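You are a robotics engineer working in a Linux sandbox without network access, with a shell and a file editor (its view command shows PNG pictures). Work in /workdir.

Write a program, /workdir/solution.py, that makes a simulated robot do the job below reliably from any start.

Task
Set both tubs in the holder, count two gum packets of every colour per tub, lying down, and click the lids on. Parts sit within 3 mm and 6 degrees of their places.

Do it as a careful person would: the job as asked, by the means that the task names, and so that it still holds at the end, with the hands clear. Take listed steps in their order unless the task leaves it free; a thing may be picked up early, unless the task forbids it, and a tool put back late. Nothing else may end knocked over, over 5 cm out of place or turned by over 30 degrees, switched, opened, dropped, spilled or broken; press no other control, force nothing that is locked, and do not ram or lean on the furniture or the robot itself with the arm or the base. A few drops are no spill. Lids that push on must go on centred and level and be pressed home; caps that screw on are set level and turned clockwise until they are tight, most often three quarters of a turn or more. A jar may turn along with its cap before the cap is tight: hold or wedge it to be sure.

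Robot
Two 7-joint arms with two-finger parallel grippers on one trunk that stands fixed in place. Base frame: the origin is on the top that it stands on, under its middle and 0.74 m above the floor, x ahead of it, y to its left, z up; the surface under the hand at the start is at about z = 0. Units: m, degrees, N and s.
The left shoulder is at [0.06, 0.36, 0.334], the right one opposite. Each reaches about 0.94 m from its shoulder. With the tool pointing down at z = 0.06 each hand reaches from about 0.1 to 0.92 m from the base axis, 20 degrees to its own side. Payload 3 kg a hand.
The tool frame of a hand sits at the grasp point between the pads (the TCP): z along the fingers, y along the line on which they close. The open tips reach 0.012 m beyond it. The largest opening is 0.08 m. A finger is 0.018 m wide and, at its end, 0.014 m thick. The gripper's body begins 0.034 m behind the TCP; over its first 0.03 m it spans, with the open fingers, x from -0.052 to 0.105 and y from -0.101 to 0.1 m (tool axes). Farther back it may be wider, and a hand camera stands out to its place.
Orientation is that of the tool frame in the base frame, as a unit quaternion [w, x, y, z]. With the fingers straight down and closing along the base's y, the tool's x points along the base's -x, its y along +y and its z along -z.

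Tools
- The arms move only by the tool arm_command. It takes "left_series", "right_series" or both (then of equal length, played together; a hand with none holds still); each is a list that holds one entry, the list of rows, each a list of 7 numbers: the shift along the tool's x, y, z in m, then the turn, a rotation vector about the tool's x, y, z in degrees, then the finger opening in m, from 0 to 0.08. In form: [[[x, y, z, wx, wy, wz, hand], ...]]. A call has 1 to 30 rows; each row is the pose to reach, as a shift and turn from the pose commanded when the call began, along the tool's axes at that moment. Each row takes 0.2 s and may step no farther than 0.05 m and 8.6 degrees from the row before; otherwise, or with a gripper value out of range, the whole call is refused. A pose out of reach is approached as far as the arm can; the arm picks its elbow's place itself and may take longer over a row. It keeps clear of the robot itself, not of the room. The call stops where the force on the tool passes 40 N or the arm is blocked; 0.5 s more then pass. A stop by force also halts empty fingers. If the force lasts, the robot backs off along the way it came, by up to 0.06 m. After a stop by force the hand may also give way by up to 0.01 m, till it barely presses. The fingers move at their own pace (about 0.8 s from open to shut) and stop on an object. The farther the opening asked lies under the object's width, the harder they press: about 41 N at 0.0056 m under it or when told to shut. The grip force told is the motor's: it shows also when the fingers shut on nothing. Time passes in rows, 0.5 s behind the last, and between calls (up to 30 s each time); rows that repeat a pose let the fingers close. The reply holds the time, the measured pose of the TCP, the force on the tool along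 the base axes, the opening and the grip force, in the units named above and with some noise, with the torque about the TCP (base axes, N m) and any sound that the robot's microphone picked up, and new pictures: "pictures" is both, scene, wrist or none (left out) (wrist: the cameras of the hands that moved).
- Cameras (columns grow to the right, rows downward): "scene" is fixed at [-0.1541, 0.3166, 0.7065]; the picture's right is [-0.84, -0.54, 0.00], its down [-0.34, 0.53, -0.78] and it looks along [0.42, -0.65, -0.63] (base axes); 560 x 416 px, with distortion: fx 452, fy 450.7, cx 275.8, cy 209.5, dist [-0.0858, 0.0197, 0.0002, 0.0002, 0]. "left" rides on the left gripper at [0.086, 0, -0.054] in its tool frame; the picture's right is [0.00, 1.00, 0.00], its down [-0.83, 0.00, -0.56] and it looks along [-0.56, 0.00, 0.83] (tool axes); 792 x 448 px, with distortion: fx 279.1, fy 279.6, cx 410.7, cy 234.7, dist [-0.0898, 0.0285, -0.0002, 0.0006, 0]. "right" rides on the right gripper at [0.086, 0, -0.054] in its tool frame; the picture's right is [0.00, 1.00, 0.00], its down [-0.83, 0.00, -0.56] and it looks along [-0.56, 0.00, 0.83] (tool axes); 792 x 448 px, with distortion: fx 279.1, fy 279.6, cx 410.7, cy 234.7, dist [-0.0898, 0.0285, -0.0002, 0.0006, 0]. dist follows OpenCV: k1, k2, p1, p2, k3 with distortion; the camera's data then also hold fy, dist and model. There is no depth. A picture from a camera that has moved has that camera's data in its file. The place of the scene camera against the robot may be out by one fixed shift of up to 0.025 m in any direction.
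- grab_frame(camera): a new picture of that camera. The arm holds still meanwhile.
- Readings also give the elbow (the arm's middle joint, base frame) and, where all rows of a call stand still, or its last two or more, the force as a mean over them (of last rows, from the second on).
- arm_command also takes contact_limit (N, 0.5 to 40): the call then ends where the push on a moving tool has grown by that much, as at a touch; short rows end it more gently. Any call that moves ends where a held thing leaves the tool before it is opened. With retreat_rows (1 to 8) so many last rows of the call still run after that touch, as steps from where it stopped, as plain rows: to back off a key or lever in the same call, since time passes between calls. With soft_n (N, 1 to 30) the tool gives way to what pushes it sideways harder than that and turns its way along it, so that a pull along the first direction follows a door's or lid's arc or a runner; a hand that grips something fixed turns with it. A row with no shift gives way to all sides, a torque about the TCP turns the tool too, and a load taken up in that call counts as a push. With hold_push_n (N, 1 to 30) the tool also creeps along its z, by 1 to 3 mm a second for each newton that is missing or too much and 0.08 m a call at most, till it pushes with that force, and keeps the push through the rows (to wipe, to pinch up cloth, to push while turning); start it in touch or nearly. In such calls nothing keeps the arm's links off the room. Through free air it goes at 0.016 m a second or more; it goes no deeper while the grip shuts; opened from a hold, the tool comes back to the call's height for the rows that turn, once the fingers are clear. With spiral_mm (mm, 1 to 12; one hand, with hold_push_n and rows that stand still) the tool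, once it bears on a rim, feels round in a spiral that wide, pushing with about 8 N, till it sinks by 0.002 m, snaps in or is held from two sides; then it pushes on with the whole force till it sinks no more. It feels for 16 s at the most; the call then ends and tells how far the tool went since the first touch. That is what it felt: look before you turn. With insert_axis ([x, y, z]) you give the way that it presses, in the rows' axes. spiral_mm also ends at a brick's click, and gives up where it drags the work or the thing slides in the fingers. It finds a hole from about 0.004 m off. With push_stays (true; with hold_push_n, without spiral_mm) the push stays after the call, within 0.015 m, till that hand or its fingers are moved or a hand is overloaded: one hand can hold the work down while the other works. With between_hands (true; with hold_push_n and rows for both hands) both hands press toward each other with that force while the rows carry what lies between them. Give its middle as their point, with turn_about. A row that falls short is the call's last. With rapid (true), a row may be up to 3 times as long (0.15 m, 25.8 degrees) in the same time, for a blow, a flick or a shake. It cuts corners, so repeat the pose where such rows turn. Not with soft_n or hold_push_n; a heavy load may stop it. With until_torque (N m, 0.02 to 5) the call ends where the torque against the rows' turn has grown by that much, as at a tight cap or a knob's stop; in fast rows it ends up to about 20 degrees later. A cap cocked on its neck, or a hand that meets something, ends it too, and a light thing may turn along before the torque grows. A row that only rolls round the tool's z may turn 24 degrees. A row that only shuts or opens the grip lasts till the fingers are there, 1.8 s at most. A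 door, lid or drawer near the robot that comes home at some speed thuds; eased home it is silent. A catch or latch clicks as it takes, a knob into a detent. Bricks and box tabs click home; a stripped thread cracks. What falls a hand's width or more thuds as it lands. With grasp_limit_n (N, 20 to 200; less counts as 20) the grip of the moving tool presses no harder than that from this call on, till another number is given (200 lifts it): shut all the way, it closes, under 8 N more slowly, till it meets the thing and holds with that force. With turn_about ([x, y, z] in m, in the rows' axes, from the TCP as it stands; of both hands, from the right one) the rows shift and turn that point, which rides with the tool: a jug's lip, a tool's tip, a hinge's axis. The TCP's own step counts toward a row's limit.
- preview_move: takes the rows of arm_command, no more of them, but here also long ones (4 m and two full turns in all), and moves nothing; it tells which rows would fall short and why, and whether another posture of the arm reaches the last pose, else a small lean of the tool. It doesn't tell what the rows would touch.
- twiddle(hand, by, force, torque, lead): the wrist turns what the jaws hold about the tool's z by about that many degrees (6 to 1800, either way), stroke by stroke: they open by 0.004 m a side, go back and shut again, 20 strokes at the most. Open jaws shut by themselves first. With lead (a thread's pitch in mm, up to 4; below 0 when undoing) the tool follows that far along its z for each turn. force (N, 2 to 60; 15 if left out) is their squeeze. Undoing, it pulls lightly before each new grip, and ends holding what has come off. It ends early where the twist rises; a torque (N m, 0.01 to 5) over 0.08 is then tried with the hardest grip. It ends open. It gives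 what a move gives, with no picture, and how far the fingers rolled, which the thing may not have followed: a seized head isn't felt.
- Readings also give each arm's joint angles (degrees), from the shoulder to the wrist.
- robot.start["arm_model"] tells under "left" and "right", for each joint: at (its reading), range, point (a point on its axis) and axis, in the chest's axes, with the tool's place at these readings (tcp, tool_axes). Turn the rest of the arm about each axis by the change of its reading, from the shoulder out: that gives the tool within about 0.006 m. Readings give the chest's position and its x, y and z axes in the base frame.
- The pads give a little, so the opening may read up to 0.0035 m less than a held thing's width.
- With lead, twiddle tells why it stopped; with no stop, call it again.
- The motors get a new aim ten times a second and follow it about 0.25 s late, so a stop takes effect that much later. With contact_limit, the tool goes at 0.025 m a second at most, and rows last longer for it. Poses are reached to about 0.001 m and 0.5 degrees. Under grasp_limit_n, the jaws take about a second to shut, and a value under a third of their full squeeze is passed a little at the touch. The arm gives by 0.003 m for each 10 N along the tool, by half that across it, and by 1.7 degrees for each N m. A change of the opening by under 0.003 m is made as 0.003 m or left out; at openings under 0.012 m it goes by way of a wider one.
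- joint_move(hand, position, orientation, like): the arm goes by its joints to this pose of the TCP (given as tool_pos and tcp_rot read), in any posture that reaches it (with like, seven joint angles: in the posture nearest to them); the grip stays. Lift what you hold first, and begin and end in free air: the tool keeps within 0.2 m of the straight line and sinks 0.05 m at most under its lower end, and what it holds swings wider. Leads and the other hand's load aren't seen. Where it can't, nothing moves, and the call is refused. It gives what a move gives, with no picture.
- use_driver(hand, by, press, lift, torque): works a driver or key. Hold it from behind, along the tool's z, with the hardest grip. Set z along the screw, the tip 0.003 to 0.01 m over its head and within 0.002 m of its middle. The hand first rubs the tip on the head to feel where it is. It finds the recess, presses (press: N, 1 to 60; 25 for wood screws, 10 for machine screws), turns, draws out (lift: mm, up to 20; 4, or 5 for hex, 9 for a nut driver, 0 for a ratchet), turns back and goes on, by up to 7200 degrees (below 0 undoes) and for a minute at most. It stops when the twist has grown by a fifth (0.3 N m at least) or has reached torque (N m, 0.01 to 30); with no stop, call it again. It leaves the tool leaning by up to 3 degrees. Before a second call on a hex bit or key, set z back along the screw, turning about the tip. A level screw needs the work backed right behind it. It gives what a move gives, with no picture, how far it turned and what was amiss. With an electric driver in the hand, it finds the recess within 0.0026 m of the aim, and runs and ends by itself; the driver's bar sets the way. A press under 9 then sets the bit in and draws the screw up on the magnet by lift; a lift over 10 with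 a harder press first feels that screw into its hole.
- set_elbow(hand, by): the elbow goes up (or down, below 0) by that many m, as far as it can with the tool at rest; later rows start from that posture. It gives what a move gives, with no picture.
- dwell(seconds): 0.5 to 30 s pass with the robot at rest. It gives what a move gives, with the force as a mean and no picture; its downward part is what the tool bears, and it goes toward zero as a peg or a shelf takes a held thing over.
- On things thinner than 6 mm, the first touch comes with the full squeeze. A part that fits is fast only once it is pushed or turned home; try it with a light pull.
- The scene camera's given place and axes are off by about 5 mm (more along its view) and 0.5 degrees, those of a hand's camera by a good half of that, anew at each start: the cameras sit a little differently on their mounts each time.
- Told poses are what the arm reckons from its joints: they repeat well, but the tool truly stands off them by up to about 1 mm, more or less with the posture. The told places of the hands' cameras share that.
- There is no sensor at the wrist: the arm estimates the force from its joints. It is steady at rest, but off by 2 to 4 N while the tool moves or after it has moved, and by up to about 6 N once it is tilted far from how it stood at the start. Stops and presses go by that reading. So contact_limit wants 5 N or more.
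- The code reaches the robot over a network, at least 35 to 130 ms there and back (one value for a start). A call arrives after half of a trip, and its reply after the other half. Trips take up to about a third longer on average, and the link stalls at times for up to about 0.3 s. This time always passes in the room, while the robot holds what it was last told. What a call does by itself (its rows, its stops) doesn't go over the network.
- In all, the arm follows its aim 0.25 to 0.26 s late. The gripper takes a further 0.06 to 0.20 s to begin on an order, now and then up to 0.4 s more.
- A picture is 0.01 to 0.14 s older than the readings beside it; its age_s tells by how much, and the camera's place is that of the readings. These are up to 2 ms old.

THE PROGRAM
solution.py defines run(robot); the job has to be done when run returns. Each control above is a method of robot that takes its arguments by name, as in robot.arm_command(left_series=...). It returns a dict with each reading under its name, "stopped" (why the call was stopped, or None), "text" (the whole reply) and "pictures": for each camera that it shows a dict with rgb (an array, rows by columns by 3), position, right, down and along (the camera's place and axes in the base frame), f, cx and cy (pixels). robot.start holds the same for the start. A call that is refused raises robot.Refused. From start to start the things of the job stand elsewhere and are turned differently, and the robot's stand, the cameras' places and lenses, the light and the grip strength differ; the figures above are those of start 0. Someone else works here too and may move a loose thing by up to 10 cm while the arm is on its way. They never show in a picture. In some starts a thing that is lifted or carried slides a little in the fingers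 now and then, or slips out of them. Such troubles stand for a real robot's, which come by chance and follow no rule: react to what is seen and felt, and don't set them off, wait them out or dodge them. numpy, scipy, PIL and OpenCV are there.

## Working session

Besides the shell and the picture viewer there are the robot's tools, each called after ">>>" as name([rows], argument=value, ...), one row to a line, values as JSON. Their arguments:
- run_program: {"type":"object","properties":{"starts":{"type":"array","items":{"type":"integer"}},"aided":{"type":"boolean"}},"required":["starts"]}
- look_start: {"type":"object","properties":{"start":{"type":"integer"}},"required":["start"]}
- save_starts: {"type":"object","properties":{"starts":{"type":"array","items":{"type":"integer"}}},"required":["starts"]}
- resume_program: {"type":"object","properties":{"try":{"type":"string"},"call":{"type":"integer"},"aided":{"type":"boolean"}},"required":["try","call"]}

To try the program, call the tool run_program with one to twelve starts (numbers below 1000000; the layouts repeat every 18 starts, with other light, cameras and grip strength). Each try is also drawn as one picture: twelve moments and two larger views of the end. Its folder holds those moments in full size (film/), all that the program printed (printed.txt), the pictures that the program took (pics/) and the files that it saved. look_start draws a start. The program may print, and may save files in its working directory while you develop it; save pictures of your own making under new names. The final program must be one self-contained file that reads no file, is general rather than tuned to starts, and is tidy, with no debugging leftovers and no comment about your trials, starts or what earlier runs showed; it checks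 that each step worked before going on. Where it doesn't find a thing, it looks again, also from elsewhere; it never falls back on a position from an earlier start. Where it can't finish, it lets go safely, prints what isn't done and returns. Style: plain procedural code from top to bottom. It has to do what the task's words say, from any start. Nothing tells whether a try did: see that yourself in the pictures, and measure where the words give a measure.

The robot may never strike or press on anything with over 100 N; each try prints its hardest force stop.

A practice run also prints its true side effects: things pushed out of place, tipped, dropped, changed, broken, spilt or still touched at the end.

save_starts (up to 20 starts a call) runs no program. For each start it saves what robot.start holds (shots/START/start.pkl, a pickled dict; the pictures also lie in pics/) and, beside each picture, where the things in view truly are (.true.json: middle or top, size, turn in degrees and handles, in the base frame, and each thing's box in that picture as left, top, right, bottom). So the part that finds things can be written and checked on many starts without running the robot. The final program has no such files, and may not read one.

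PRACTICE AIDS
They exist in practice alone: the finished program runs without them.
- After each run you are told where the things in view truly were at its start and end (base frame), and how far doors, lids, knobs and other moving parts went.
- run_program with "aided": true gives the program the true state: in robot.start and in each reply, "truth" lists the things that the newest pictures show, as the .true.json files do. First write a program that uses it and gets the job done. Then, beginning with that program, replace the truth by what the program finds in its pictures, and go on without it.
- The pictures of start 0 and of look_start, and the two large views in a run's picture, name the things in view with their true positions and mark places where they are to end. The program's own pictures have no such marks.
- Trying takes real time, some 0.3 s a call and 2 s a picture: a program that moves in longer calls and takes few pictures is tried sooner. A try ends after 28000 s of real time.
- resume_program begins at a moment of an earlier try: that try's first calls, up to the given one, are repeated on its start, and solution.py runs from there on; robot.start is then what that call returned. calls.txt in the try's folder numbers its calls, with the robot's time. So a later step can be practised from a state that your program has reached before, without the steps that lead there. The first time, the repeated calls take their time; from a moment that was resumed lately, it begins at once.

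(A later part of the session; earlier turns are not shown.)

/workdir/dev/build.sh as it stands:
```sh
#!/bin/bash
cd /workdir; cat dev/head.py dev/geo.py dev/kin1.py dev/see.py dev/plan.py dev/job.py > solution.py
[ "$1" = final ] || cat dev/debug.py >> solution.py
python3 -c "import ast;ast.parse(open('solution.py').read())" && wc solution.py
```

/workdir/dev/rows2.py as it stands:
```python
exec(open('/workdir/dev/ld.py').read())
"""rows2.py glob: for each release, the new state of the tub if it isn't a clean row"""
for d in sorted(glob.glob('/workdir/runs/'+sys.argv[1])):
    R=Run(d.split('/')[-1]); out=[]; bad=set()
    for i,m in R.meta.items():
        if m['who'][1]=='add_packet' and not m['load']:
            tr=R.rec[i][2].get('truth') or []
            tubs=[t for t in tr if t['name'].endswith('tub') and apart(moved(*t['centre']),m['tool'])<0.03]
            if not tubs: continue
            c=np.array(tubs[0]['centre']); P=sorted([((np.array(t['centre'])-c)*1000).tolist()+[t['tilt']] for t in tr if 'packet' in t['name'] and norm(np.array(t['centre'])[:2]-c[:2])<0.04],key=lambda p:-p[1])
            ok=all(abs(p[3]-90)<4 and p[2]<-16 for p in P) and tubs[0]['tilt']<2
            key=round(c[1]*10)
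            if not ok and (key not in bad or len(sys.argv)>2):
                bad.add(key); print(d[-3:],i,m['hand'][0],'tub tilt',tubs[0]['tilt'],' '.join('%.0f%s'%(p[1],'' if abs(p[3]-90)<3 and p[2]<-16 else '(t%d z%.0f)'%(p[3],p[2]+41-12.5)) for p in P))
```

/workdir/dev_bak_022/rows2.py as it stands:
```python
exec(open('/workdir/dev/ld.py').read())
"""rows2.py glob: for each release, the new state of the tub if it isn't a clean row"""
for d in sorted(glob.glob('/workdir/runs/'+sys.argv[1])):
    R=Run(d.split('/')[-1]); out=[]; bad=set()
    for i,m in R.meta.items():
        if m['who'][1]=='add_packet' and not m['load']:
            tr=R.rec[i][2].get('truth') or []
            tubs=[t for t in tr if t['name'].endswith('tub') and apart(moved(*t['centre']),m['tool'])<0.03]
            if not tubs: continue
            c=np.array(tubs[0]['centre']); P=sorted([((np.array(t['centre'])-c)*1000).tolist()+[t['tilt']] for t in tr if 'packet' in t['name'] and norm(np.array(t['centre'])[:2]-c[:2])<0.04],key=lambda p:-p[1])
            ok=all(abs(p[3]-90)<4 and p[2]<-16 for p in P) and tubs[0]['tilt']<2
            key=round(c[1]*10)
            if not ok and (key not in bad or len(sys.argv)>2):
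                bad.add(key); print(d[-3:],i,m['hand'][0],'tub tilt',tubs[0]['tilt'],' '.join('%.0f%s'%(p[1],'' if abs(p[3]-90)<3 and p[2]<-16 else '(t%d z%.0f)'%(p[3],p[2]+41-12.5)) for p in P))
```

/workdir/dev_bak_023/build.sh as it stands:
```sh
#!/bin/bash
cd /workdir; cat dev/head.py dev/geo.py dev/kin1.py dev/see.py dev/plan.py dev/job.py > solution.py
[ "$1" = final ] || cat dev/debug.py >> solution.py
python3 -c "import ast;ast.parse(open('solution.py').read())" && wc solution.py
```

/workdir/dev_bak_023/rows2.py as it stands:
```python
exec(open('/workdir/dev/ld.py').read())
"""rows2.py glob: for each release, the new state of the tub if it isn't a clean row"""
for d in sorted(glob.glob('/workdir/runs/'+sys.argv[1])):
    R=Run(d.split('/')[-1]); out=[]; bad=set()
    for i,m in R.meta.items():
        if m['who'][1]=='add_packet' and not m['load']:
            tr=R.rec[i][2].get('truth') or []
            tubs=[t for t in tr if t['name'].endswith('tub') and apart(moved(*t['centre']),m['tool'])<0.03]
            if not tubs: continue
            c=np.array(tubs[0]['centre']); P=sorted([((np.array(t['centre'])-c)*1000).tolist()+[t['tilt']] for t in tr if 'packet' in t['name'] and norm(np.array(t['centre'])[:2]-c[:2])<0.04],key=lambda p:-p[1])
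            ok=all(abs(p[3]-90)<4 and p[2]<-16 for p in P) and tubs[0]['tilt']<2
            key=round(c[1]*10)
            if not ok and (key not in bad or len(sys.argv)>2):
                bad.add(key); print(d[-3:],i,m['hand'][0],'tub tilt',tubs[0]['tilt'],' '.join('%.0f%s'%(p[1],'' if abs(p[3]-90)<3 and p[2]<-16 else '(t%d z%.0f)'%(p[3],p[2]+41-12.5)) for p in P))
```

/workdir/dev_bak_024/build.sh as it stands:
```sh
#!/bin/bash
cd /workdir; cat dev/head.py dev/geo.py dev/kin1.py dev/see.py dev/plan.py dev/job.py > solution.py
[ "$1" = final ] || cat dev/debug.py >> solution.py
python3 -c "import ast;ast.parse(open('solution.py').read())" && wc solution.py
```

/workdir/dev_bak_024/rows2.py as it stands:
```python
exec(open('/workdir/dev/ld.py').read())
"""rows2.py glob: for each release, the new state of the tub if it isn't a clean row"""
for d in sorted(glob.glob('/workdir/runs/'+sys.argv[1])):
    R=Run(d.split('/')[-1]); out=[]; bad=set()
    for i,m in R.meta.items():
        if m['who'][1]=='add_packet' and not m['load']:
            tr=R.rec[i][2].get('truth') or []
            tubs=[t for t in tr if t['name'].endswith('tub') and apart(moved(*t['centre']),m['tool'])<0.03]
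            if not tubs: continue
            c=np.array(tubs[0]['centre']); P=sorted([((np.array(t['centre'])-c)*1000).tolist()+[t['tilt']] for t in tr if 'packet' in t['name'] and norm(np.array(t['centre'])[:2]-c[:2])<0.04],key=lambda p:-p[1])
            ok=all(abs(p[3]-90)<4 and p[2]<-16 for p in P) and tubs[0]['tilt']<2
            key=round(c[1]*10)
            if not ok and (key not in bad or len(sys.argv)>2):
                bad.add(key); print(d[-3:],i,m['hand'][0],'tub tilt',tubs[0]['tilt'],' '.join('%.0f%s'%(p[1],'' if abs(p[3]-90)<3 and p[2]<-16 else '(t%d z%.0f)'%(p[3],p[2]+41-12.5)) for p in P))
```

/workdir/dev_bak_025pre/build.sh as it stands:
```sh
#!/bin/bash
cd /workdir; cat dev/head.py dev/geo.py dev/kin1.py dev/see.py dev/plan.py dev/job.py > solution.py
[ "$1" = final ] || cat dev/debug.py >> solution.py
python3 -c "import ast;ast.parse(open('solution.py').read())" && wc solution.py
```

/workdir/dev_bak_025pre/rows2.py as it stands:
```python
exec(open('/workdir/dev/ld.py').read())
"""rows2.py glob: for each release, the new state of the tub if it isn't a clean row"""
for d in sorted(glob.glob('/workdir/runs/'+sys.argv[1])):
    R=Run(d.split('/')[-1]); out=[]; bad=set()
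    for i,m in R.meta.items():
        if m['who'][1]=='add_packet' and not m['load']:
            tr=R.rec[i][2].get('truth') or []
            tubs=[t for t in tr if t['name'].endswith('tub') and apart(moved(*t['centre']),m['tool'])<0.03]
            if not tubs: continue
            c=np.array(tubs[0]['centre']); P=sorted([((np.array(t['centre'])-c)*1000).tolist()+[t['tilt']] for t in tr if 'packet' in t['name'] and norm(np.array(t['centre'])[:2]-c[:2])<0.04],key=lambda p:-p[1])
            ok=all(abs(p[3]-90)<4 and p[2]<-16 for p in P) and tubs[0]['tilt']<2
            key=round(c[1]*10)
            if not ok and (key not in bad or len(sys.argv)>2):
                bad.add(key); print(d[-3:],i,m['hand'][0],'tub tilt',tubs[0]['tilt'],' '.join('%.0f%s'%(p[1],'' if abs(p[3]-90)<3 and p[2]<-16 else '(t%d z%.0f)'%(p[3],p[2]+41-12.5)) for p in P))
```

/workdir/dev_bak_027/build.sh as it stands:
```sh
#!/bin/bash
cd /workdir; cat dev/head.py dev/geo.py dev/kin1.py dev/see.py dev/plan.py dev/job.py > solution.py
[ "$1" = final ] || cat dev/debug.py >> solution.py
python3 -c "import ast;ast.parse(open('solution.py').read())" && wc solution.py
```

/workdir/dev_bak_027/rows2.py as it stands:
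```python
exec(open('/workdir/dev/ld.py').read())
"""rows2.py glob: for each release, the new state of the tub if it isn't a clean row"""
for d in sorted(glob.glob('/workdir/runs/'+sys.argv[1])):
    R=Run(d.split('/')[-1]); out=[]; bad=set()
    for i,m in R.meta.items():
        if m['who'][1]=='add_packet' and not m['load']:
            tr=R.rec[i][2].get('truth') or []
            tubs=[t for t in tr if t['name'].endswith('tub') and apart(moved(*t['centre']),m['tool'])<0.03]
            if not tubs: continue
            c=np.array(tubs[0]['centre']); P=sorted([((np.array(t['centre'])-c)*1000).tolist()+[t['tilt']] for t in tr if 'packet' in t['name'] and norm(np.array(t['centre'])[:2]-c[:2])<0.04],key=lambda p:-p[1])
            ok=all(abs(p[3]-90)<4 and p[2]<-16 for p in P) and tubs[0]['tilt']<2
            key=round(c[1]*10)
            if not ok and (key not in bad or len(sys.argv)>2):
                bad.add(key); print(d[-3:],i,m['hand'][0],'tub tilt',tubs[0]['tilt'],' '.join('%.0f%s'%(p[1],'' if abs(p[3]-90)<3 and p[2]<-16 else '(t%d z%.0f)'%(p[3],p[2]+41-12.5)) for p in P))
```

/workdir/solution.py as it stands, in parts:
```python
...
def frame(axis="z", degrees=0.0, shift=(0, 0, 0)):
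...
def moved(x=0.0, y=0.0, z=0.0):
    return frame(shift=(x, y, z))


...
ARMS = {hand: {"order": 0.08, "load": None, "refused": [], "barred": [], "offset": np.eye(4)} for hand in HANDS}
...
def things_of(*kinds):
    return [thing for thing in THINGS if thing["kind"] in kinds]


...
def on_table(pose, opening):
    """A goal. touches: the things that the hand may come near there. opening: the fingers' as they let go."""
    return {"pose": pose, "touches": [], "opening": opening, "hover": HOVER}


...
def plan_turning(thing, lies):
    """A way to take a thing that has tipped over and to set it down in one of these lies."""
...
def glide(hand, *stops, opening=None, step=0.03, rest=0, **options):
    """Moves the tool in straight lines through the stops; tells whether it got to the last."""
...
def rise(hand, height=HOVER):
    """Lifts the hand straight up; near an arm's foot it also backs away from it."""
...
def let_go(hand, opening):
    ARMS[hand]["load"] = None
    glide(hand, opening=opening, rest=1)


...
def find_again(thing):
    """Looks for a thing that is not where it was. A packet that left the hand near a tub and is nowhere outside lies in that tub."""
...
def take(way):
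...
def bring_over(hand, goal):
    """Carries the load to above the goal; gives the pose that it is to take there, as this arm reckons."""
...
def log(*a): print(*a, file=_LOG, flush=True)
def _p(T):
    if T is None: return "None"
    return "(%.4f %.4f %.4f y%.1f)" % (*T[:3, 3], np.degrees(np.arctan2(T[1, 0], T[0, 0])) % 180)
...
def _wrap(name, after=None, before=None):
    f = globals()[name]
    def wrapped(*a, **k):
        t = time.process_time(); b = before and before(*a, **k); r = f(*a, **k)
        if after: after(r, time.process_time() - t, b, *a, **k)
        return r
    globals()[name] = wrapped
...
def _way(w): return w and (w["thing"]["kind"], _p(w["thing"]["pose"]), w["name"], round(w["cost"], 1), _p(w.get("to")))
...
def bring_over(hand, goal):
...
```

```bash
cd /workdir; cat > dev/drop3.py <<'E'

# test harness: turns the lids upside down first; no packets are packed
if int(time.time() * 1000) % 3 == 0:
    def missing(tub): return []
    _close = close_tub
    def close_tub():
        for lid in things_of("lid"):
            if not lid.get("flipped"):
                lid["flipped"] = True
                way = plan_turning(lid, [frame("y", 98)])
                log("== FLIP", _way(way))
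                if way:
                    take(way); hand = way["hand"]; arm = ARMS[hand]
                    tool = bring_over(hand, on_table(way["to"], 0.08)) @ inv(arm["load"]["hold"])
                    more = max((tool @ frame("y", s) for s in (22, -22)), key=lambda t: t[2, 2])
                    glide(hand, moved(z=0.06) @ more, moved(z=0.024) @ more, step=0.01, contact_limit=8)
                    let_go(hand, 0.08); lid.update(pose=None, near=way["to"]); rise(hand); find_again(lid)
        return _close()
    _wrap("find_again", lambda r, dt, b, t: log("== found", t["kind"], _p(t["pose"]), "tilt %.0f" % np.degrees(np.arccos(min(t["pose"][2, 2], 1))), "%.2f" % t.get("sure"), "%.0fs" % dt))
E
dev/build.sh; cat dev/drop3.py >> solution.py; python3 -c "import ast;ast.parse(open('solution.py').read())"
```

```text
 1903 12427 96522 solution.py
```

>>> run_program(starts=[288,289,290,291,292,293,294,295,296,297,298,299], aided=true)

```text
start 288: the program ran to its end; ended at 712 s after 301 calls; force stops 0; side effects: none; picture: runs/028_start288/film.png
truly, at the start (base frame, m): clear gum tub middle [0.068, -0.132, 0.033], turned -137.0 degrees; thick gum packet middle [0.167, -0.552, 0.019], turned 23.0 degrees; thick gum packet middle [0.185, -0.594, 0.019], turned 23.0 degrees; thick gum packet middle [0.313, -0.121, 0.019], turned -1.0 degrees; thick gum packet middle [0.392, -0.03, 0.019], turned -1.0 degrees; thick gum packet middle [0.391, -0.076, 0.019], turned -1.0 degrees; thick gum packet middle [0.391, -0.122, 0.019], turned -1.0 degrees; thick gum packet middle [0.315, 0.017, 0.019], turned -1.0 degrees; thick gum packet middle [0.314, -0.029, 0.019], turned -1.0 degrees; clear gum tub middle [0.418, -0.436, 0.033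], turned 5.0 degrees; thick gum packet middle [0.222, -0.679, 0.019], turned 23.0 degrees; thick gum packet middle [0.294, -0.648, 0.019], turned 23.0 degrees; thick gum packet middle [0.239, -0.521, 0.019], turned 23.0 degrees; thick gum packet middle [0.257, -0.563, 0.019], turned 23.0 degrees; thick gum packet middle [0.204, -0.637, 0.019], turned 23.0 degrees; thick gum packet middle [0.275, -0.606, 0.019], turned 23.0 degrees
truly, at the end (base frame, m): clear gum tub middle [0.321, -0.383, 0.041], turned 90.0 degrees; thick gum packet middle [0.167, -0.552, 0.019], turned 23.0 degrees; thick gum packet middle [0.185, -0.594, 0.019], turned 23.0 degrees; thick gum packet middle [0.222, -0.679, 0.019], turned 23.0 degrees; thick gum packet middle [0.294, -0.648, 0.019], turned 23.0 degrees; thick gum packet middle [0.239, -0.521, 0.019], turned 23.0 degrees; thick gum packet middle [0.257, -0.563, 0.019], turned 23.0 degrees; thick gum packet middle [0.204, -0.637, 0.019], turned 23.0 degrees; thick gum packet middle [0.275, -0.606, 0.019], turned 23.0 degrees; red tub lid middle [0.321, -0.383, 0.076], turned -90.0 degrees; red tub lid middle [0.321, -0.277, 0.076], turned 90.0 degrees; lollipop middle [0.289, 0.7, 0.053], turned -16.0 degrees; wooden lollipop rack middle [0.29, 0.755, 0.016], turned -90.0 degrees; lollipop middle [0.288, 0.646, 0.053], turned -53.0 degrees; wooden gum rack middle [0.23, -0.6, 0.007], turned -67.0 degrees
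Both tubs are filled and closed.
calls 301 pics 73 real 791s cpu 118s setbacks 4 ['73 a tub has been moved', '77 a tub has been moved', '180 the lid is not in the right hand', '242 the lid is not in the left hand']

start 289: the program ran to its end; ended at 590 s after 256 calls; force stops 0; side effects: none; picture: runs/028_start289/film.png
truly, at the start (base frame, m): clear gum tub middle [0.426, 0.146, 0.033], turned -165.0 degrees; thick gum packet middle [0.256, -0.291, 0.019], turned 36.0 degrees; thick gum packet middle [0.283, -0.328, 0.019], turned 36.0 degrees; thick gum packet middle [0.226, 0.19, 0.019], turned 2.0 degrees; thick gum packet middle [0.3, 0.285, 0.019], turned 2.0 degrees; thick gum packet middle [0.302, 0.239, 0.019], turned 2.0 degrees; thick gum packet middle [0.304, 0.193, 0.019], turned 2.0 degrees; thick gum packet middle [0.221, 0.328, 0.019], turned 2.0 degrees; thick gum packet middle [0.222, 0.282, 0.019], turned 2.0 degrees; clear gum tub middle [0.495, -0.058, 0.033], turned -81.0 degrees; thick gum packet middle [0.338, -0.402, 0.019], turned 36.0 degrees; thick gum packet middle [0.401, -0.356, 0.019], turned 36.0 degrees; thick gum packet middle [0.319, -0.245, 0.019], turned 36.0 degrees; thick gum packet middle [0.346, -0.282, 0.019], turned 36.0 degrees; thick gum packet middle [0.311, -0.365, 0.019], turned 36.0 degrees; thick gum packet middle [0.373, -0.319, 0.019], turned 36.0 degrees
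truly, at the end (base frame, m): clear gum tub middle [0.32, -0.081, 0.041], turned -90.0 degrees; thick gum packet middle [0.256, -0.291, 0.019], turned 36.0 degrees; thick gum packet middle [0.283, -0.328, 0.019], turned 36.0 degrees; thick gum packet middle [0.226, 0.19, 0.019], turned 2.0 degrees; thick gum packet middle [0.3, 0.285, 0.019], turned 2.0 degrees; thick gum packet middle [0.302, 0.239, 0.019], turned 2.0 degrees; thick gum packet middle [0.304, 0.193, 0.019], turned 2.0 degrees; thick gum packet middle [0.221, 0.328, 0.019], turned 2.0 degrees; thick gum packet middle [0.222, 0.282, 0.019], turned 2.0 degrees; clear gum tub middle [0.321, 0.023, 0.041], turned -90.0 degrees; thick gum packet middle [0.338, -0.402, 0.019], turned 36.0 degrees; thick gum packet middle [0.401, -0.356, 0.019], turned 36.0 degrees; thick gum packet middle [0.319, -0.245, 0.019], turned 36.0 degrees; thick gum packet middle [0.346, -0.282, 0.019], turned 36.0 degrees; thick gum packet middle [0.311, -0.365, 0.019], turned 36.0 degrees; thick gum packet middle [0.373, -0.319, 0.019], turned 36.0 degrees
Both tubs are filled and closed.
calls 256 pics 69 real 647s cpu 107s setbacks 1 ['67 a tub is not where it was']

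start 290: the program ran to its end; ended at 931 s after 528 calls; force stops 0; side effects: none; picture: runs/028_start290/film.png
truly, at the start (base frame, m): clear gum tub middle [0.524, 0.272, 0.033], turned 173.0 degrees; thick gum packet middle [0.33, -0.245, 0.019], turned -36.0 degrees; thick gum packet middle [0.303, -0.282, 0.019], turned -36.0 degrees; thick gum packet middle [0.239, 0.216, 0.019], turned -11.0 degrees; thick gum packet middle [0.334, 0.29, 0.019], turned -11.0 degrees; thick gum packet middle [0.325, 0.245, 0.019], turned -11.0 degrees; thick gum packet middle [0.316, 0.2, 0.019], turned -11.0 degrees; thick gum packet middle [0.266, 0.351, 0.019], turned -11.0 degrees; thick gum packet middle [0.257, 0.306, 0.019], turned -11.0 degrees; clear gum tub middle [0.428, -0.064, 0.033], turned 151.0 degrees; thick gum packet middle [0.25, -0.357, 0.019], turned -36.0 degrees; thick gum packet middle [0.313, -0.402, 0.019], turned -36.0 degrees; thick gum packet middle [0.394, -0.29, 0.019], turned -36.0 degrees; thick gum packet middle [0.367, -0.327, 0.019], turned -36.0 degrees; thick gum packet middle [0.277, -0.319, 0.019], turned -36.0 degrees; thick gum packet middle [0.34, -0.365, 0.019], turned -36.0 degrees
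truly, at the end (base frame, m): clear gum tub middle [0.32, 0.023, 0.041], turned -90.0 degrees; thick gum packet middle [0.32, 0.029, 0.023], turned -180.0 degrees; thick gum packet middle [0.32, 0.018, 0.023], turned 0.0 degrees; thick gum packet middle [0.32, 0.007, 0.023], turned 0.0 degrees; clear gum tub middle [0.319, -0.083, 0.041], turned -90.0 degrees; thick gum packet middle [0.317, -0.051, 0.023], turned 180.0 degrees; thick gum packet middle [0.32, -0.059, 0.023], turned 180.0 degrees; thick gum packet middle [0.321, -0.009, 0.023], turned 0.0 degrees; thick gum packet middle [0.322, -0.001, 0.023], turned 0.0 degrees; red tub lid middle [0.319, -0.083, 0.076], turned 90.0 degrees; red tub lid middle [0.32, 0.023, 0.076], turned -90.0 degrees; lollipop middle [0.291, 0.618, 0.053], turned 21.0 degrees
Both tubs are filled and closed.
calls 528 pics 102 real 911s cpu 41s setbacks 0 []

start 291: the program ran to its end; ended at 297 s after 132 calls; force stops 0; side effects: none; picture: runs/028_start291/film.png
truly, at the start (base frame, m): clear gum tub middle [0.062, 0.151, 0.033], turned -113.0 degrees; thick gum packet middle [0.396, -0.075, 0.019], turned 2.0 degrees; thick gum packet middle [0.398, -0.121, 0.019], turned 2.0 degrees; thick gum packet middle [0.308, 0.259, 0.019], turned -2.0 degrees; thick gum packet middle [0.388, 0.349, 0.019], turned -2.0 degrees; thick gum packet middle [0.387, 0.303, 0.019], turned -2.0 degrees; thick gum packet middle [0.386, 0.257, 0.019], turned -2.0 degrees; thick gum packet middle [0.312, 0.397, 0.019], turned -2.0 degrees; thick gum packet middle [0.31, 0.351, 0.019], turned -2.0 degrees; clear gum tub middle [0.204, -0.35, 0.033], turned -12.0 degrees; thick gum packet middle [0.401,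 -0.213, 0.019], turned 2.0 degrees; thick gum packet middle [0.479, -0.21, 0.019], turned 2.0 degrees; thick gum packet middle [0.474, -0.072, 0.019], turned 2.0 degrees; thick gum packet middle [0.476, -0.118, 0.019], turned 2.0 degrees; thick gum packet middle [0.399, -0.167, 0.019], turned 2.0 degrees; thick gum packet middle [0.477, -0.164, 0.019], turned 2.0 degrees
truly, at the end (base frame, m): clear gum tub middle [-0.02, 0.185, 0.029], turned -113.0 degrees; thick gum packet middle [0.396, -0.075, 0.019], turned 2.0 degrees; thick gum packet middle [0.398, -0.121, 0.019], turned 2.0 degrees; thick gum packet middle [0.308, 0.259, 0.019], turned -2.0 degrees; thick gum packet middle [0.388, 0.349, 0.019], turned -2.0 degrees; thick gum packet middle [0.387, 0.303, 0.019], turned -2.0 degrees; thick gum packet middle [0.386, 0.257, 0.019], turned -2.0 degrees; thick gum packet middle [0.312, 0.397, 0.019], turned -2.0 degrees; thick gum packet middle [0.31, 0.351, 0.019], turned -2.0 degrees; clear gum tub middle [0.321, 0.018, 0.041], turned 90.0 degrees; thick gum packet middle [0.401, -0.213, 0.019], turned 2.0 degrees; thick gum packet middle [0.479, -0.21, 0.019], turned 2.0 degrees; thick gum packet middle [0.474, -0.072, 0.019], turned 2.0 degrees; thick gum packet middle [0.476, -0.118, 0.019], turned 2.0 degrees; thick gum packet middle [0.399, -0.167, 0.019], turned 2.0 degrees; thick gum packet middle [0.477, -0.164, 0.019], turned 2.0 degrees
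Not done: a tub is not in the holder; nothing is packed
calls 132 pics 31 real 1259s cpu 860s setbacks 24 ['100 the tub is not in the right hand', '130 no tub can be reached', '130 no tub can be reached', '130 no tub can be reached']

start 292: the program ran to its end; ended at 942 s after 540 calls; force stops 0; side effects: none; picture: runs/028_start292/film.png
truly, at the start (base frame, m): clear gum tub middle [0.588, 0.257, 0.033], turned 28.0 degrees; thick gum packet middle [0.294, -0.197, 0.019], turned -13.0 degrees; thick gum packet middle [0.283, -0.242, 0.019], turned -13.0 degrees; thick gum packet middle [0.184, 0.182, 0.019], turned -29.0 degrees; thick gum packet middle [0.297, 0.225, 0.019], turned -29.0 degrees; thick gum packet middle [0.274, 0.185, 0.019], turned -29.0 degrees; thick gum packet middle [0.252, 0.145, 0.019], turned -29.0 degrees; thick gum packet middle [0.251, 0.303, 0.019], turned -29.0 degrees; thick gum packet middle [0.228, 0.263, 0.019], turned -29.0 degrees; clear gum tub middle [0.416, 0.022, 0.033], turned -107.0 degrees; thick gum packet middle [0.262, -0.332, 0.019], turned -13.0 degrees; thick gum packet middle [0.338, -0.349, 0.019], turned -13.0 degrees; thick gum packet middle [0.369, -0.215, 0.019], turned -13.0 degrees; thick gum packet middle [0.359, -0.26, 0.019], turned -13.0 degrees; thick gum packet middle [0.273, -0.287, 0.019], turned -13.0 degrees; thick gum packet middle [0.349, -0.305, 0.019], turned -13.0 degrees
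truly, at the end (base frame, m): clear gum tub middle [0.321, 0.021, 0.041], turned 90.0 degrees; thick gum packet middle [0.318, 0.053, 0.023], turned 0.0 degrees; thick gum packet middle [0.321, -0.076, 0.023], turned -180.0 degrees; thick gum packet middle [0.321, -0.105, 0.023], turned 0.0 degrees; thick gum packet middle [0.32, -0.113, 0.023], turned 180.0 degrees; clear gum tub middle [0.321, -0.081, 0.041], turned -90.0 degrees; thick gum packet middle [0.321, 0.045, 0.023], turned 0.0 degrees; thick gum packet middle [0.321, -0.067, 0.023], turned 179.0 degrees; thick gum packet middle [0.321, -0.087, 0.023], turned 0.0 degrees; thick gum packet middle [0.32, -0.097, 0.023], turned 180.0 degrees; red tub lid middle [0.321, 0.021, 0.076], turned -90.0 degrees; red tub lid middle [0.321, -0.081, 0.076], turned -90.0 degrees; lollipop middle [0.29, 0.672, 0.053], turned -16.0 degrees; black tree stand middle [0.325, 0.81, 0.077], turned -90.0 degrees; lollipop middle [0.291, 0.618, 0.053], turned 21.0 degrees
Both tubs are filled and closed.
calls 540 pics 110 real 938s cpu 71s setbacks 1 ['77 a tub is not where it was']

start 293: the program ran to its end; ended at 900 s after 528 calls; force stops 0; side effects: none; picture: runs/028_start293/film.png
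truly, at the start (base frame, m): clear gum tub middle [0.362, 0.022, 0.033], turned -7.0 degrees; thick gum packet middle [0.208, -0.215, 0.019], turned -10.0 degrees; thick gum packet middle [0.2, -0.261, 0.019], turned -10.0 degrees; thick gum packet middle [0.254, 0.156, 0.019], turned 1.0 degrees; thick gum packet middle [0.331, 0.249, 0.019], turned 1.0 degrees; thick gum packet middle [0.331, 0.203, 0.019], turned 1.0 degrees; thick gum packet middle [0.332, 0.157, 0.019], turned 1.0 degrees; thick gum packet middle [0.252, 0.294, 0.019], turned 1.0 degrees; thick gum packet middle [0.253, 0.248, 0.019], turned 1.0 degrees; clear gum tub middle [0.473, -0.271, 0.033], turned -84.0 degrees; thick gum packet middle [0.184, -0.351, 0.019], turned -10.0 degrees; thick gum packet middle [0.261, -0.365, 0.019], turned -10.0 degrees; thick gum packet middle [0.285, -0.229, 0.019], turned -10.0 degrees; thick gum packet middle [0.277, -0.274, 0.019], turned -10.0 degrees; thick gum packet middle [0.192, -0.306, 0.019], turned -10.0 degrees; thick gum packet middle [0.269, -0.319, 0.019], turned -10.0 degrees
truly, at the end (base frame, m): clear gum tub middle [0.271, 0.023, 0.041], turned 90.0 degrees; thick gum packet middle [0.272, -0.058, 0.023], turned 0.0 degrees; thick gum packet middle [0.271, 0.054, 0.023], turned 0.0 degrees; thick gum packet middle [0.272, 0.029, 0.023], turned 0.0 degrees; thick gum packet middle [0.273, -0.075, 0.023], turned 180.0 degrees; thick gum packet middle [0.272, -0.086, 0.023], turned 0.0 degrees; thick gum packet middle [0.27, -0.096, 0.023], turned 0.0 degrees; thick gum packet middle [0.271, 0.001, 0.023], turned 0.0 degrees; thick gum packet middle [0.271, -0.104, 0.023], turned 180.0 degrees; clear gum tub middle [0.271,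 -0.081, 0.041], turned -90.0 degrees; thick gum packet middle [0.272, 0.045, 0.023], turned -180.0 degrees; thick gum packet middle [0.27, -0.05, 0.023], turned 0.0 degrees; thick gum packet middle [0.272, 0.037, 0.023], turned -180.0 degrees; thick gum packet middle [0.271, -0.066, 0.023], turned 0.0 degrees; thick gum packet middle [0.271, 0.018, 0.023], turned -180.0 degrees; thick gum packet middle [0.273, 0.009, 0.023], turned 180.0 degrees
Both tubs are filled and closed.
calls 528 pics 105 real 896s cpu 44s setbacks 0 []

start 294: the program ran to its end; ended at 1126 s after 629 calls; force stops 0; side effects: none; picture: runs/028_start294/film.png
truly, at the start (base frame, m): clear gum tub middle [0.441, -0.207, 0.033], turned -133.0 degrees; thick gum packet middle [0.143, -0.211, 0.019], turned -25.0 degrees; thick gum packet middle [0.252, -0.161, 0.019], turned -25.0 degrees; thick gum packet middle [0.233, -0.202, 0.019], turned -25.0 degrees; thick gum packet middle [0.213, -0.244, 0.019], turned -25.0 degrees; thick gum packet middle [0.201, -0.086, 0.019], turned -25.0 degrees; thick gum packet middle [0.182, -0.127, 0.019], turned -25.0 degrees; clear gum tub middle [0.417, -0.377, 0.033], turned -3.0 degrees; thick gum packet middle [0.244, -0.685, 0.019], turned 37.0 degrees; thick gum packet middle [0.307, -0.638, 0.019], turned 37.0 degrees; thick gum packet middle [0.224, -0.528, 0.019], turned 37.0 degrees; thick gum packet middle [0.252, -0.565, 0.019], turned 37.0 degrees; thick gum packet middle [0.217, -0.648, 0.019], turned 37.0 degrees; thick gum packet middle [0.279, -0.602, 0.019], turned 37.0 degrees; thick gum packet middle [0.162, -0.169, 0.019], turned -25.0 degrees; thick gum packet middle [0.272, -0.119, 0.019],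 turned -25.0 degrees
truly, at the end (base frame, m): clear gum tub middle [0.321, -0.279, 0.041], turned -90.0 degrees; thick gum packet middle [0.32, -0.359, 0.023], turned 0.0 degrees; thick gum packet middle [0.322, -0.367, 0.023], turned 0.0 degrees; thick gum packet middle [0.32, -0.378, 0.028], turned 0.0 degrees; thick gum packet middle [0.322, -0.309, 0.023], turned -180.0 degrees; clear gum tub middle [0.321, -0.383, 0.041], turned -90.0 degrees; thick gum packet middle [0.324, -0.396, 0.016], turned 0.0 degrees; thick gum packet middle [0.321, -0.351, 0.023], turned 0.0 degrees; thick gum packet middle [0.322, -0.396, 0.03], turned 0.0 degrees; red tub lid middle [0.321, -0.279, 0.076], turned -90.0 degrees; red tub lid middle [0.321, -0.383, 0.076], turned -90.0 degrees; wooden gum rack middle [0.23, -0.634, 0.007], turned -52.0 degrees
Both tubs are filled and closed.
calls 629 pics 105 real 1127s cpu 69s setbacks 0 []

start 295: the program ran to its end; ended at 862 s after 496 calls; force stops 0; side effects: none; picture: runs/028_start295/film.png
truly, at the start (base frame, m): clear gum tub middle [0.408, -0.415, 0.033], turned 99.0 degrees; thick gum packet middle [0.231, -0.575, 0.019], turned -26.0 degrees; thick gum packet middle [0.211, -0.616, 0.019], turned -26.0 degrees; thick gum packet middle [0.263, -0.259, 0.019], turned 24.0 degrees; thick gum packet middle [0.298, -0.143, 0.019], turned 24.0 degrees; thick gum packet middle [0.316, -0.185, 0.019], turned 24.0 degrees; thick gum packet middle [0.335, -0.227, 0.019], turned 24.0 degrees; thick gum packet middle [0.208, -0.132, 0.019], turned 24.0 degrees; thick gum packet middle [0.226, -0.174, 0.019], turned 24.0 degrees; clear gum tub middle [0.45, -0.664, 0.033], turned -17.0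 degrees; thick gum packet middle [0.171, -0.699, 0.019], turned -26.0 degrees; thick gum packet middle [0.241, -0.733, 0.019], turned -26.0 degrees; thick gum packet middle [0.302, -0.609, 0.019], turned -26.0 degrees; thick gum packet middle [0.281, -0.65, 0.019], turned -26.0 degrees; thick gum packet middle [0.191, -0.657, 0.019], turned -26.0 degrees; thick gum packet middle [0.261, -0.692, 0.019], turned -26.0 degrees
truly, at the end (base frame, m): clear gum tub middle [0.32, -0.378, 0.041], turned 90.0 degrees; thick gum packet middle [0.318, -0.459, 0.023], turned 0.0 degrees; thick gum packet middle [0.32, -0.451, 0.023], turned 0.0 degrees; thick gum packet middle [0.321, -0.402, 0.023], turned 180.0 degrees; clear gum tub middle [0.32, -0.483, 0.041], turned -90.0 degrees; thick gum packet middle [0.32, -0.477, 0.023], turned 0.0 degrees; thick gum packet middle [0.322, -0.467, 0.023], turned 0.0 degrees; thick gum packet middle [0.322, -0.498, 0.023], turned 0.0 degrees; thick gum packet middle [0.321, -0.488, 0.023], turned 0.0 degrees; thick gum packet middle [0.322, -0.506, 0.023], turned 0.0 degrees; thick gum packet middle [0.322, -0.41, 0.023], turned 180.0 degrees; red tub lid middle [0.32, -0.378, 0.076], turned 90.0 degrees; red tub lid middle [0.32, -0.483, 0.076], turned -90.0 degrees; wooden gum rack middle [0.238, -0.651, 0.007], turned -116.0 degrees; wooden lollipop rack middle [0.29, 0.655, 0.016], turned -90.0 degrees; lollipop middle [0.289, 0.6, 0.053], turned -16.0 degrees
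Both tubs are filled and closed.
calls 496 pics 97 real 850s cpu 43s setbacks 0 []

start 296: the program ran to its end; ended at 990 s after 534 calls; force stops 0; side effects: none; picture: runs/028_start296/film.png
truly, at the start (base frame, m): clear gum tub middle [0.45, -0.51, 0.033], turned -120.0 degrees; thick gum packet middle [0.132, -0.622, 0.019], turned 36.0 degrees; thick gum packet middle [0.159, -0.659, 0.019], turned 36.0 degrees; thick gum packet middle [0.194, -0.269, 0.019], turned 21.0 degrees; thick gum packet middle [0.233, -0.155, 0.019], turned 21.0 degrees; thick gum packet middle [0.25, -0.198, 0.019], turned 21.0 degrees; thick gum packet middle [0.266, -0.241, 0.019], turned 21.0 degrees; thick gum packet middle [0.144, -0.14, 0.019], turned 21.0 degrees; thick gum packet middle [0.16, -0.183, 0.019], turned 21.0 degrees; clear gum tub middle [0.41, -0.668, 0.033], turned -77.0 degrees; thick gum packet middle [0.213, -0.733, 0.019], turned 36.0 degrees; thick gum packet middle [0.276, -0.687, 0.019], turned 36.0 degrees; thick gum packet middle [0.195, -0.576, 0.019], turned 36.0 degrees; thick gum packet middle [0.222, -0.613, 0.019], turned 36.0 degrees; thick gum packet middle [0.186, -0.696, 0.019], turned 36.0 degrees; thick gum packet middle [0.249, -0.65, 0.019], turned 36.0 degrees
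truly, at the end (base frame, m): clear gum tub middle [0.321, -0.379, 0.041], turned 90.0 degrees; thick gum packet middle [0.322, -0.394, 0.023], turned 180.0 degrees; thick gum packet middle [0.322, -0.515, 0.023], turned 1.0 degrees; thick gum packet middle [0.321, -0.507, 0.023], turned 1.0 degrees; clear gum tub middle [0.32, -0.483, 0.041], turned -90.0 degrees; thick gum packet middle [0.321, -0.347, 0.023], turned 0.0 degrees; thick gum packet middle [0.323, -0.355, 0.023], turned 0.0 degrees; thick gum packet middle [0.32, -0.477, 0.023], turned -180.0 degrees; thick gum packet middle [0.32, -0.469, 0.023], turned 180.0 degrees; thick gum packet middle [0.32, -0.489, 0.023], turned 0.0 degrees; thick gum packet middle [0.321, -0.499, 0.023], turned 1.0 degrees; thick gum packet middle [0.321, -0.402, 0.023], turned 180.0 degrees; red tub lid middle [0.321, -0.379, 0.076], turned -90.0 degrees; red tub lid middle [0.32, -0.483, 0.076], turned 90.0 degrees; wooden gum rack middle [0.204, -0.655, 0.007], turned -53.0 degrees; wooden lollipop rack middle [0.29, 0.655, 0.016], turned -90.0 degrees
Both tubs are filled and closed.
calls 534 pics 108 real 1030s cpu 89s setbacks 1 ['497 the lid is not in the right hand']

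start 297: the program ran to its end; ended at 579 s after 244 calls; force stops 0; side effects: none; picture: runs/028_start297/film.png
truly, at the start (base frame, m): clear gum tub middle [0.466, -0.131, 0.033], turned 139.0 degrees; thick gum packet middle [0.291, -0.319, 0.019], turned 0.0 degrees; thick gum packet middle [0.291, -0.365, 0.019], turned 0.0 degrees; thick gum packet middle [0.224, 0.108, 0.019], turned -9.0 degrees; thick gum packet middle [0.315, 0.187, 0.019], turned -9.0 degrees; thick gum packet middle [0.308, 0.141, 0.019], turned -9.0 degrees; thick gum packet middle [0.301, 0.096, 0.019], turned -9.0 degrees; thick gum packet middle [0.245, 0.244, 0.019], turned -9.0 degrees; thick gum packet middle [0.238, 0.198, 0.019], turned -9.0 degrees; clear gum tub middle [0.188, -0.539, 0.033], turned 164.0 degrees; thick gum packet middle [0.291, -0.457, 0.019], turned 0.0 degrees; thick gum packet middle [0.369, -0.457, 0.019], turned 0.0 degrees; thick gum packet middle [0.369, -0.319, 0.019], turned 0.0 degrees; thick gum packet middle [0.369, -0.365, 0.019], turned 0.0 degrees; thick gum packet middle [0.291, -0.411, 0.019], turned 0.0 degrees; thick gum packet middle [0.369, -0.411, 0.019], turned 0.0 degrees
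truly, at the end (base frame, m): clear gum tub middle [0.32, -0.077, 0.041], turned 90.0 degrees; thick gum packet middle [0.291, -0.319, 0.019], turned 0.0 degrees; thick gum packet middle [0.291, -0.365, 0.019], turned 0.0 degrees; thick gum packet middle [0.315, 0.187, 0.019], turned -9.0 degrees; thick gum packet middle [0.308, 0.141, 0.019], turned -9.0 degrees; thick gum packet middle [0.301, 0.096, 0.019], turned -9.0 degrees; clear gum tub middle [0.321, -0.182, 0.041], turned -90.0 degrees; thick gum packet middle [0.291, -0.457, 0.019], turned 0.0 degrees; thick gum packet middle [0.369, -0.457, 0.019], turned 0.0 degrees; thick gum packet middle [0.369, -0.32, 0.019], turned 0.0 degrees; thick gum packet middle [0.369, -0.365, 0.019], turned 0.0 degrees; thick gum packet middle [0.291, -0.411, 0.019], turned 0.0 degrees; thick gum packet middle [0.369, -0.411, 0.019], turned 0.0 degrees; thick gum packet middle [0.322, 0.232, 0.019], turned -9.0 degrees; red tub lid middle [0.321, -0.182, 0.076], turned -90.0 degrees; red tub lid middle [0.32, -0.077, 0.076], turned 90.0 degrees
Both tubs are filled and closed.
calls 244 pics 65 real 642s cpu 102s setbacks 2 ['97 the left hand was held up', '174 the lid is not in the left hand']

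start 298: the program ran to its end; ended at 494 s after 221 calls; force stops 0; side effects: none; picture: runs/028_start298/film.png
truly, at the start (base frame, m): clear gum tub middle [0.482, 0.265, 0.033], turned 39.0 degrees; thick gum packet middle [0.208, -0.293, 0.019], turned -7.0 degrees; thick gum packet middle [0.202, -0.338, 0.019], turned -7.0 degrees; thick gum packet middle [0.28, 0.017, 0.019], turned 25.0 degrees; thick gum packet middle [0.312, 0.133, 0.019], turned 25.0 degrees; thick gum packet middle [0.332, 0.091, 0.019], turned 25.0 degrees; thick gum packet middle [0.351, 0.049, 0.019], turned 25.0 degrees; thick gum packet middle [0.222, 0.142, 0.019], turned 25.0 degrees; thick gum packet middle [0.242, 0.1, 0.019], turned 25.0 degrees; clear gum tub middle [0.432, -0.248, 0.033], turned 5.0 degrees; thick gum packet middle [0.192, -0.43, 0.019], turned -7.0 degrees; thick gum packet middle [0.269, -0.439, 0.019], turned -7.0 degrees; thick gum packet middle [0.285, -0.302, 0.019], turned -7.0 degrees; thick gum packet middle [0.28, -0.347, 0.019], turned -7.0 degrees; thick gum packet middle [0.197, -0.384, 0.019], turned -7.0 degrees; thick gum packet middle [0.275, -0.393, 0.019], turned -7.0 degrees
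truly, at the end (base frame, m): clear gum tub middle [0.321, -0.181, 0.041], turned -90.0 degrees; thick gum packet middle [0.208, -0.293, 0.019], turned -7.0 degrees; thick gum packet middle [0.202, -0.338, 0.019], turned -7.0 degrees; thick gum packet middle [0.28, 0.017, 0.019], turned 25.0 degrees; thick gum packet middle [0.312, 0.133, 0.019], turned 25.0 degrees; thick gum packet middle [0.332, 0.091, 0.019], turned 25.0 degrees; thick gum packet middle [0.351, 0.049, 0.019], turned 25.0 degrees; thick gum packet middle [0.222, 0.142, 0.019], turned 25.0 degrees; thick gum packet middle [0.242, 0.1, 0.019], turned 25.0 degrees; clear gum tub middle [0.321, -0.078, 0.041], turned -90.0 degrees; thick gum packet middle [0.192, -0.43, 0.019], turned -7.0 degrees; thick gum packet middle [0.269, -0.439, 0.019], turned -7.0 degrees; thick gum packet middle [0.285, -0.302, 0.019], turned -7.0 degrees; thick gum packet middle [0.28, -0.347, 0.019], turned -7.0 degrees; thick gum packet middle [0.197, -0.384, 0.019], turned -7.0 degrees; thick gum packet middle [0.275, -0.393, 0.019], turned -7.0 degrees
Both tubs are filled and closed.
calls 221 pics 54 real 552s cpu 71s setbacks 0 []

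start 299: the program ran to its end; ended at 660 s after 293 calls; force stops 0; side effects: none; picture: runs/028_start299/film.png
truly, at the start (base frame, m): clear gum tub middle [0.403, 0.188, 0.033], turned 33.0 degrees; thick gum packet middle [0.268, -0.248, 0.019], turned -7.0 degrees; thick gum packet middle [0.263, -0.293, 0.019], turned -7.0 degrees; thick gum packet middle [0.17, 0.142, 0.019], turned -8.0 degrees; thick gum packet middle [0.261, 0.222, 0.019], turned -8.0 degrees; thick gum packet middle [0.254, 0.176, 0.019], turned -8.0 degrees; thick gum packet middle [0.248, 0.131, 0.019], turned -8.0 degrees; thick gum packet middle [0.191, 0.279, 0.019], turned -8.0 degrees; thick gum packet middle [0.184, 0.233, 0.019], turned -8.0 degrees; clear gum tub middle [0.194, -0.029, 0.033], turned 40.0 degrees; thick gum packet middle [0.252, -0.385, 0.019], turned -7.0 degrees; thick gum packet middle [0.329, -0.394, 0.019], turned -7.0 degrees; thick gum packet middle [0.346, -0.257, 0.019], turned -7.0 degrees; thick gum packet middle [0.34, -0.303, 0.019], turned -7.0 degrees; thick gum packet middle [0.257, -0.339, 0.019], turned -7.0 degrees; thick gum packet middle [0.335, -0.348, 0.019], turned -7.0 degrees
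truly, at the end (base frame, m): clear gum tub middle [0.321, -0.082, 0.041], turned 90.0 degrees; thick gum packet middle [0.268, -0.248, 0.019], turned -7.0 degrees; thick gum packet middle [0.263, -0.293, 0.019], turned -7.0 degrees; thick gum packet middle [0.171, 0.142, 0.019], turned -8.0 degrees; thick gum packet middle [0.26, 0.222, 0.019], turned -9.0 degrees; thick gum packet middle [0.254, 0.176, 0.019], turned -8.0 degrees; thick gum packet middle [0.248, 0.131, 0.019], turned -8.0 degrees; thick gum packet middle [0.191, 0.279, 0.019], turned -8.0 degrees; thick gum packet middle [0.184, 0.233, 0.019], turned -8.0 degrees; clear gum tub middle [0.32, 0.021, 0.041], turned 90.0 degrees; thick gum packet middle [0.252, -0.385, 0.019], turned -7.0 degrees; thick gum packet middle [0.329, -0.394, 0.019], turned -7.0 degrees; thick gum packet middle [0.346, -0.257, 0.019], turned -7.0 degrees; thick gum packet middle [0.34, -0.303, 0.019], turned -7.0 degrees; thick gum packet middle [0.257, -0.339, 0.019], turned -7.0 degrees; thick gum packet middle [0.335, -0.348, 0.019], turned -7.0 degrees
Both tubs are filled and closed.
calls 293 pics 66 real 724s cpu 102s setbacks 2 ['98 the tub does not go into its pocket', '200 the lid is not in the right hand']
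```

```bash
cd /workdir; python3 dev/rows2.py '028*'; for s in 288 289 297 298 299; do echo "-- $s"; grep '!!!!!\|== FLIP\|== found\|== easing' runs/028_start$s/log.txt | sed 's/np.float64//g' | cut -c1-170; done
```

```text
294 148 r tub tilt 0 14 -6(t180 z4)
-- 288
!!!!! Setback: a tub has been moved
!!!!! Setback: a tub has been moved
== easing ('tub', '(0.1346 -0.0786 0.0000 y43.8)', ('left', (0.026, 270, 0, 0, -0.0375, 0), 0), (3.6), '(0.2000 -0.1000 0.0000 y0.0)') 2s
== found tub (0.2001 -0.1002 0.0000 y180.0) tilt 0 0.89 15s
== FLIP ('lid', '(0.4755 -0.6717 0.0000 y58.3)', ('right', (0.012, 180, 45), 0), (3.8), '(0.5079 -0.6500 0.0408 y180.0)')
== found lid (0.4579 -0.6499 0.0160 y0.7) tilt 180 0.93 21s
== FLIP None
== easing ('lid', '(0.4579 -0.6499 0.0160 y0.7)', ('right', (0.012, 180, 225), 0), (1.6), '(0.4579 -0.6500 0.0384 y0.0)') 2s
!!!!! Setback: the lid is not in the right hand
== found lid (0.4827 -0.6441 0.0000 y174.1) tilt 0 0.94 21s
== easing ('lid', '(0.5707 -0.0385 0.0000 y39.3)', ('right', (0.02, 260, 0, 0, 0, 0.0), 0), (0.1), '(0.5993 -0.0220 0.0000 y39.3)') 2s
!!!!! Setback: the lid is not in the left hand
== found lid (0.5524 0.2241 0.0000 y98.7) tilt 0 0.88 22s
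== easing ('lid', '(0.5524 0.2241 0.0000 y98.7)', ('left', (0.02, 140, 0, 0, 0, 0.0), 0), (0.5), '(0.5854 0.2241 0.0000 y98.7)') 2s
!!!!! Both tubs are filled and closed.
-- 289
!!!!! Setback: a tub is not where it was
== found tub (0.4654 0.0611 0.0000 y16.4) tilt 0 0.86 37s
== FLIP ('lid', '(0.4087 0.3772 0.0000 y54.8)', ('right', (0.012, 180, 45), 0), (10.5), '(0.4000 0.3579 0.0408 y90.0)')
== found lid (0.4006 0.3115 0.0160 y90.5) tilt 180 0.81 18s
== FLIP None
== easing ('lid', '(0.4006 0.3115 0.0160 y90.5)', ('left', (0.02, 260, 0, 0, 0, 0.0), 0), (0.2), '(0.4336 0.3115 0.0160 y90.5)') 7s
== easing ('lid', '(0.4295 0.3116 0.0160 y90.5)', ('left', (0.012, 180, 225), 0), (3.6), '(0.4579 0.3000 0.0384 y0.0)') 2s
== found lid (0.4815 0.3011 0.0000 y0.3) tilt 0 0.97 19s
== easing ('lid', '(0.4050 -0.0805 0.0000 y73.9)', ('left', (0.02, 100, 0, 0, 0, 0.0), 0), (0.3), '(0.4380 -0.0805 0.0000 y55.9)') 3s
!!!!! Both tubs are filled and closed.
-- 297
== FLIP ('lid', '(0.4698 -0.3144 0.0000 y9.0)', ('left', (0.012, 180, 45), 0), (8.2), '(0.1921 0.0000 0.0408 y0.0)')
!!!!! Setback: the left hand was held up
== FLIP ('lid', '(0.4625 0.0103 0.0000 y100.9)', ('right', (0.012, 180, 45), 0), (3.6), '(0.4444 0.0444 0.0408 y45.0)')
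== found lid (0.4990 0.1062 0.0160 y32.7) tilt 180 0.83 36s
== easing ('lid', '(0.4990 0.1062 0.0160 y32.7)', ('left', (0.012, 0, 225), 0), (4.7), '(0.4556 0.1056 0.0384 y45.0)') 2s
!!!!! Setback: the lid is not in the left hand
== found lid (0.4723 0.0799 0.0160 y17.4) tilt 180 0.83 19s
== easing ('lid', '(0.4723 0.0799 0.0160 y17.4)', ('left', (0.012, 180, 225), 0), (3.2), '(0.4556 0.0556 0.0384 y45.0)') 2s
== found lid (0.4775 0.0761 0.0000 y45.0) tilt 0 0.92 19s
!!!!! Both tubs are filled and closed.
-- 298
== FLIP ('lid', '(0.4461 -0.5483 0.0000 y40.3)', ('right', (0.012, 180, 45), 0), (8.7), '(0.4421 -0.5500 0.0408 y0.0)')
== found lid (0.4878 -0.5500 0.0160 y180.0) tilt 180 0.86 17s
== FLIP None
== easing ('lid', '(0.4878 -0.5500 0.0160 y180.0)', ('right', (0.02, 60, 0, 0, 0, 0.0), 0), (0.1), '(0.4548 -0.5500 0.0160 y180.0)') 10s
== easing ('lid', '(0.4561 -0.5501 0.0160 y0.2)', ('right', (0.012, 0, 225), 0), (2.5), '(0.4579 -0.5500 0.0384 y0.0)') 2s
== found lid (0.4793 -0.5498 0.0000 y0.4) tilt 0 0.97 20s
!!!!! Both tubs are filled and closed.
-- 299
!!!!! Setback: the tub does not go into its pocket
== found tub (0.1992 -0.0002 0.0000 y180.0) tilt 0 0.93 16s
== FLIP None
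== FLIP ('lid', '(0.4924 0.3806 0.0000 y18.5)', ('left', (0.012, 0, 45), 0), (4.0), '(0.5056 0.4056 0.0408 y45.0)')
== found lid (0.4615 0.3712 0.0160 y60.2) tilt 180 0.75 21s
== easing ('lid', '(0.4615 0.3712 0.0160 y60.2)', ('right', (0.012, 180, 225), 0), (4.7), '(0.4556 0.3444 0.0384 y135.0)') 2s
!!!!! Setback: the lid is not in the right hand
== found lid (0.4529 0.3527 0.0160 y59.3) tilt 180 0.81 18s
== easing ('lid', '(0.4529 0.3527 0.0160 y59.3)', ('right', (0.012, 0, 225), 0), (5.7), '(0.4556 0.3444 0.0384 y135.0)') 2s
== found lid (0.4757 0.3253 0.0000 y135.6) tilt 0 0.97 20s
!!!!! Both tubs are filled and closed.
```

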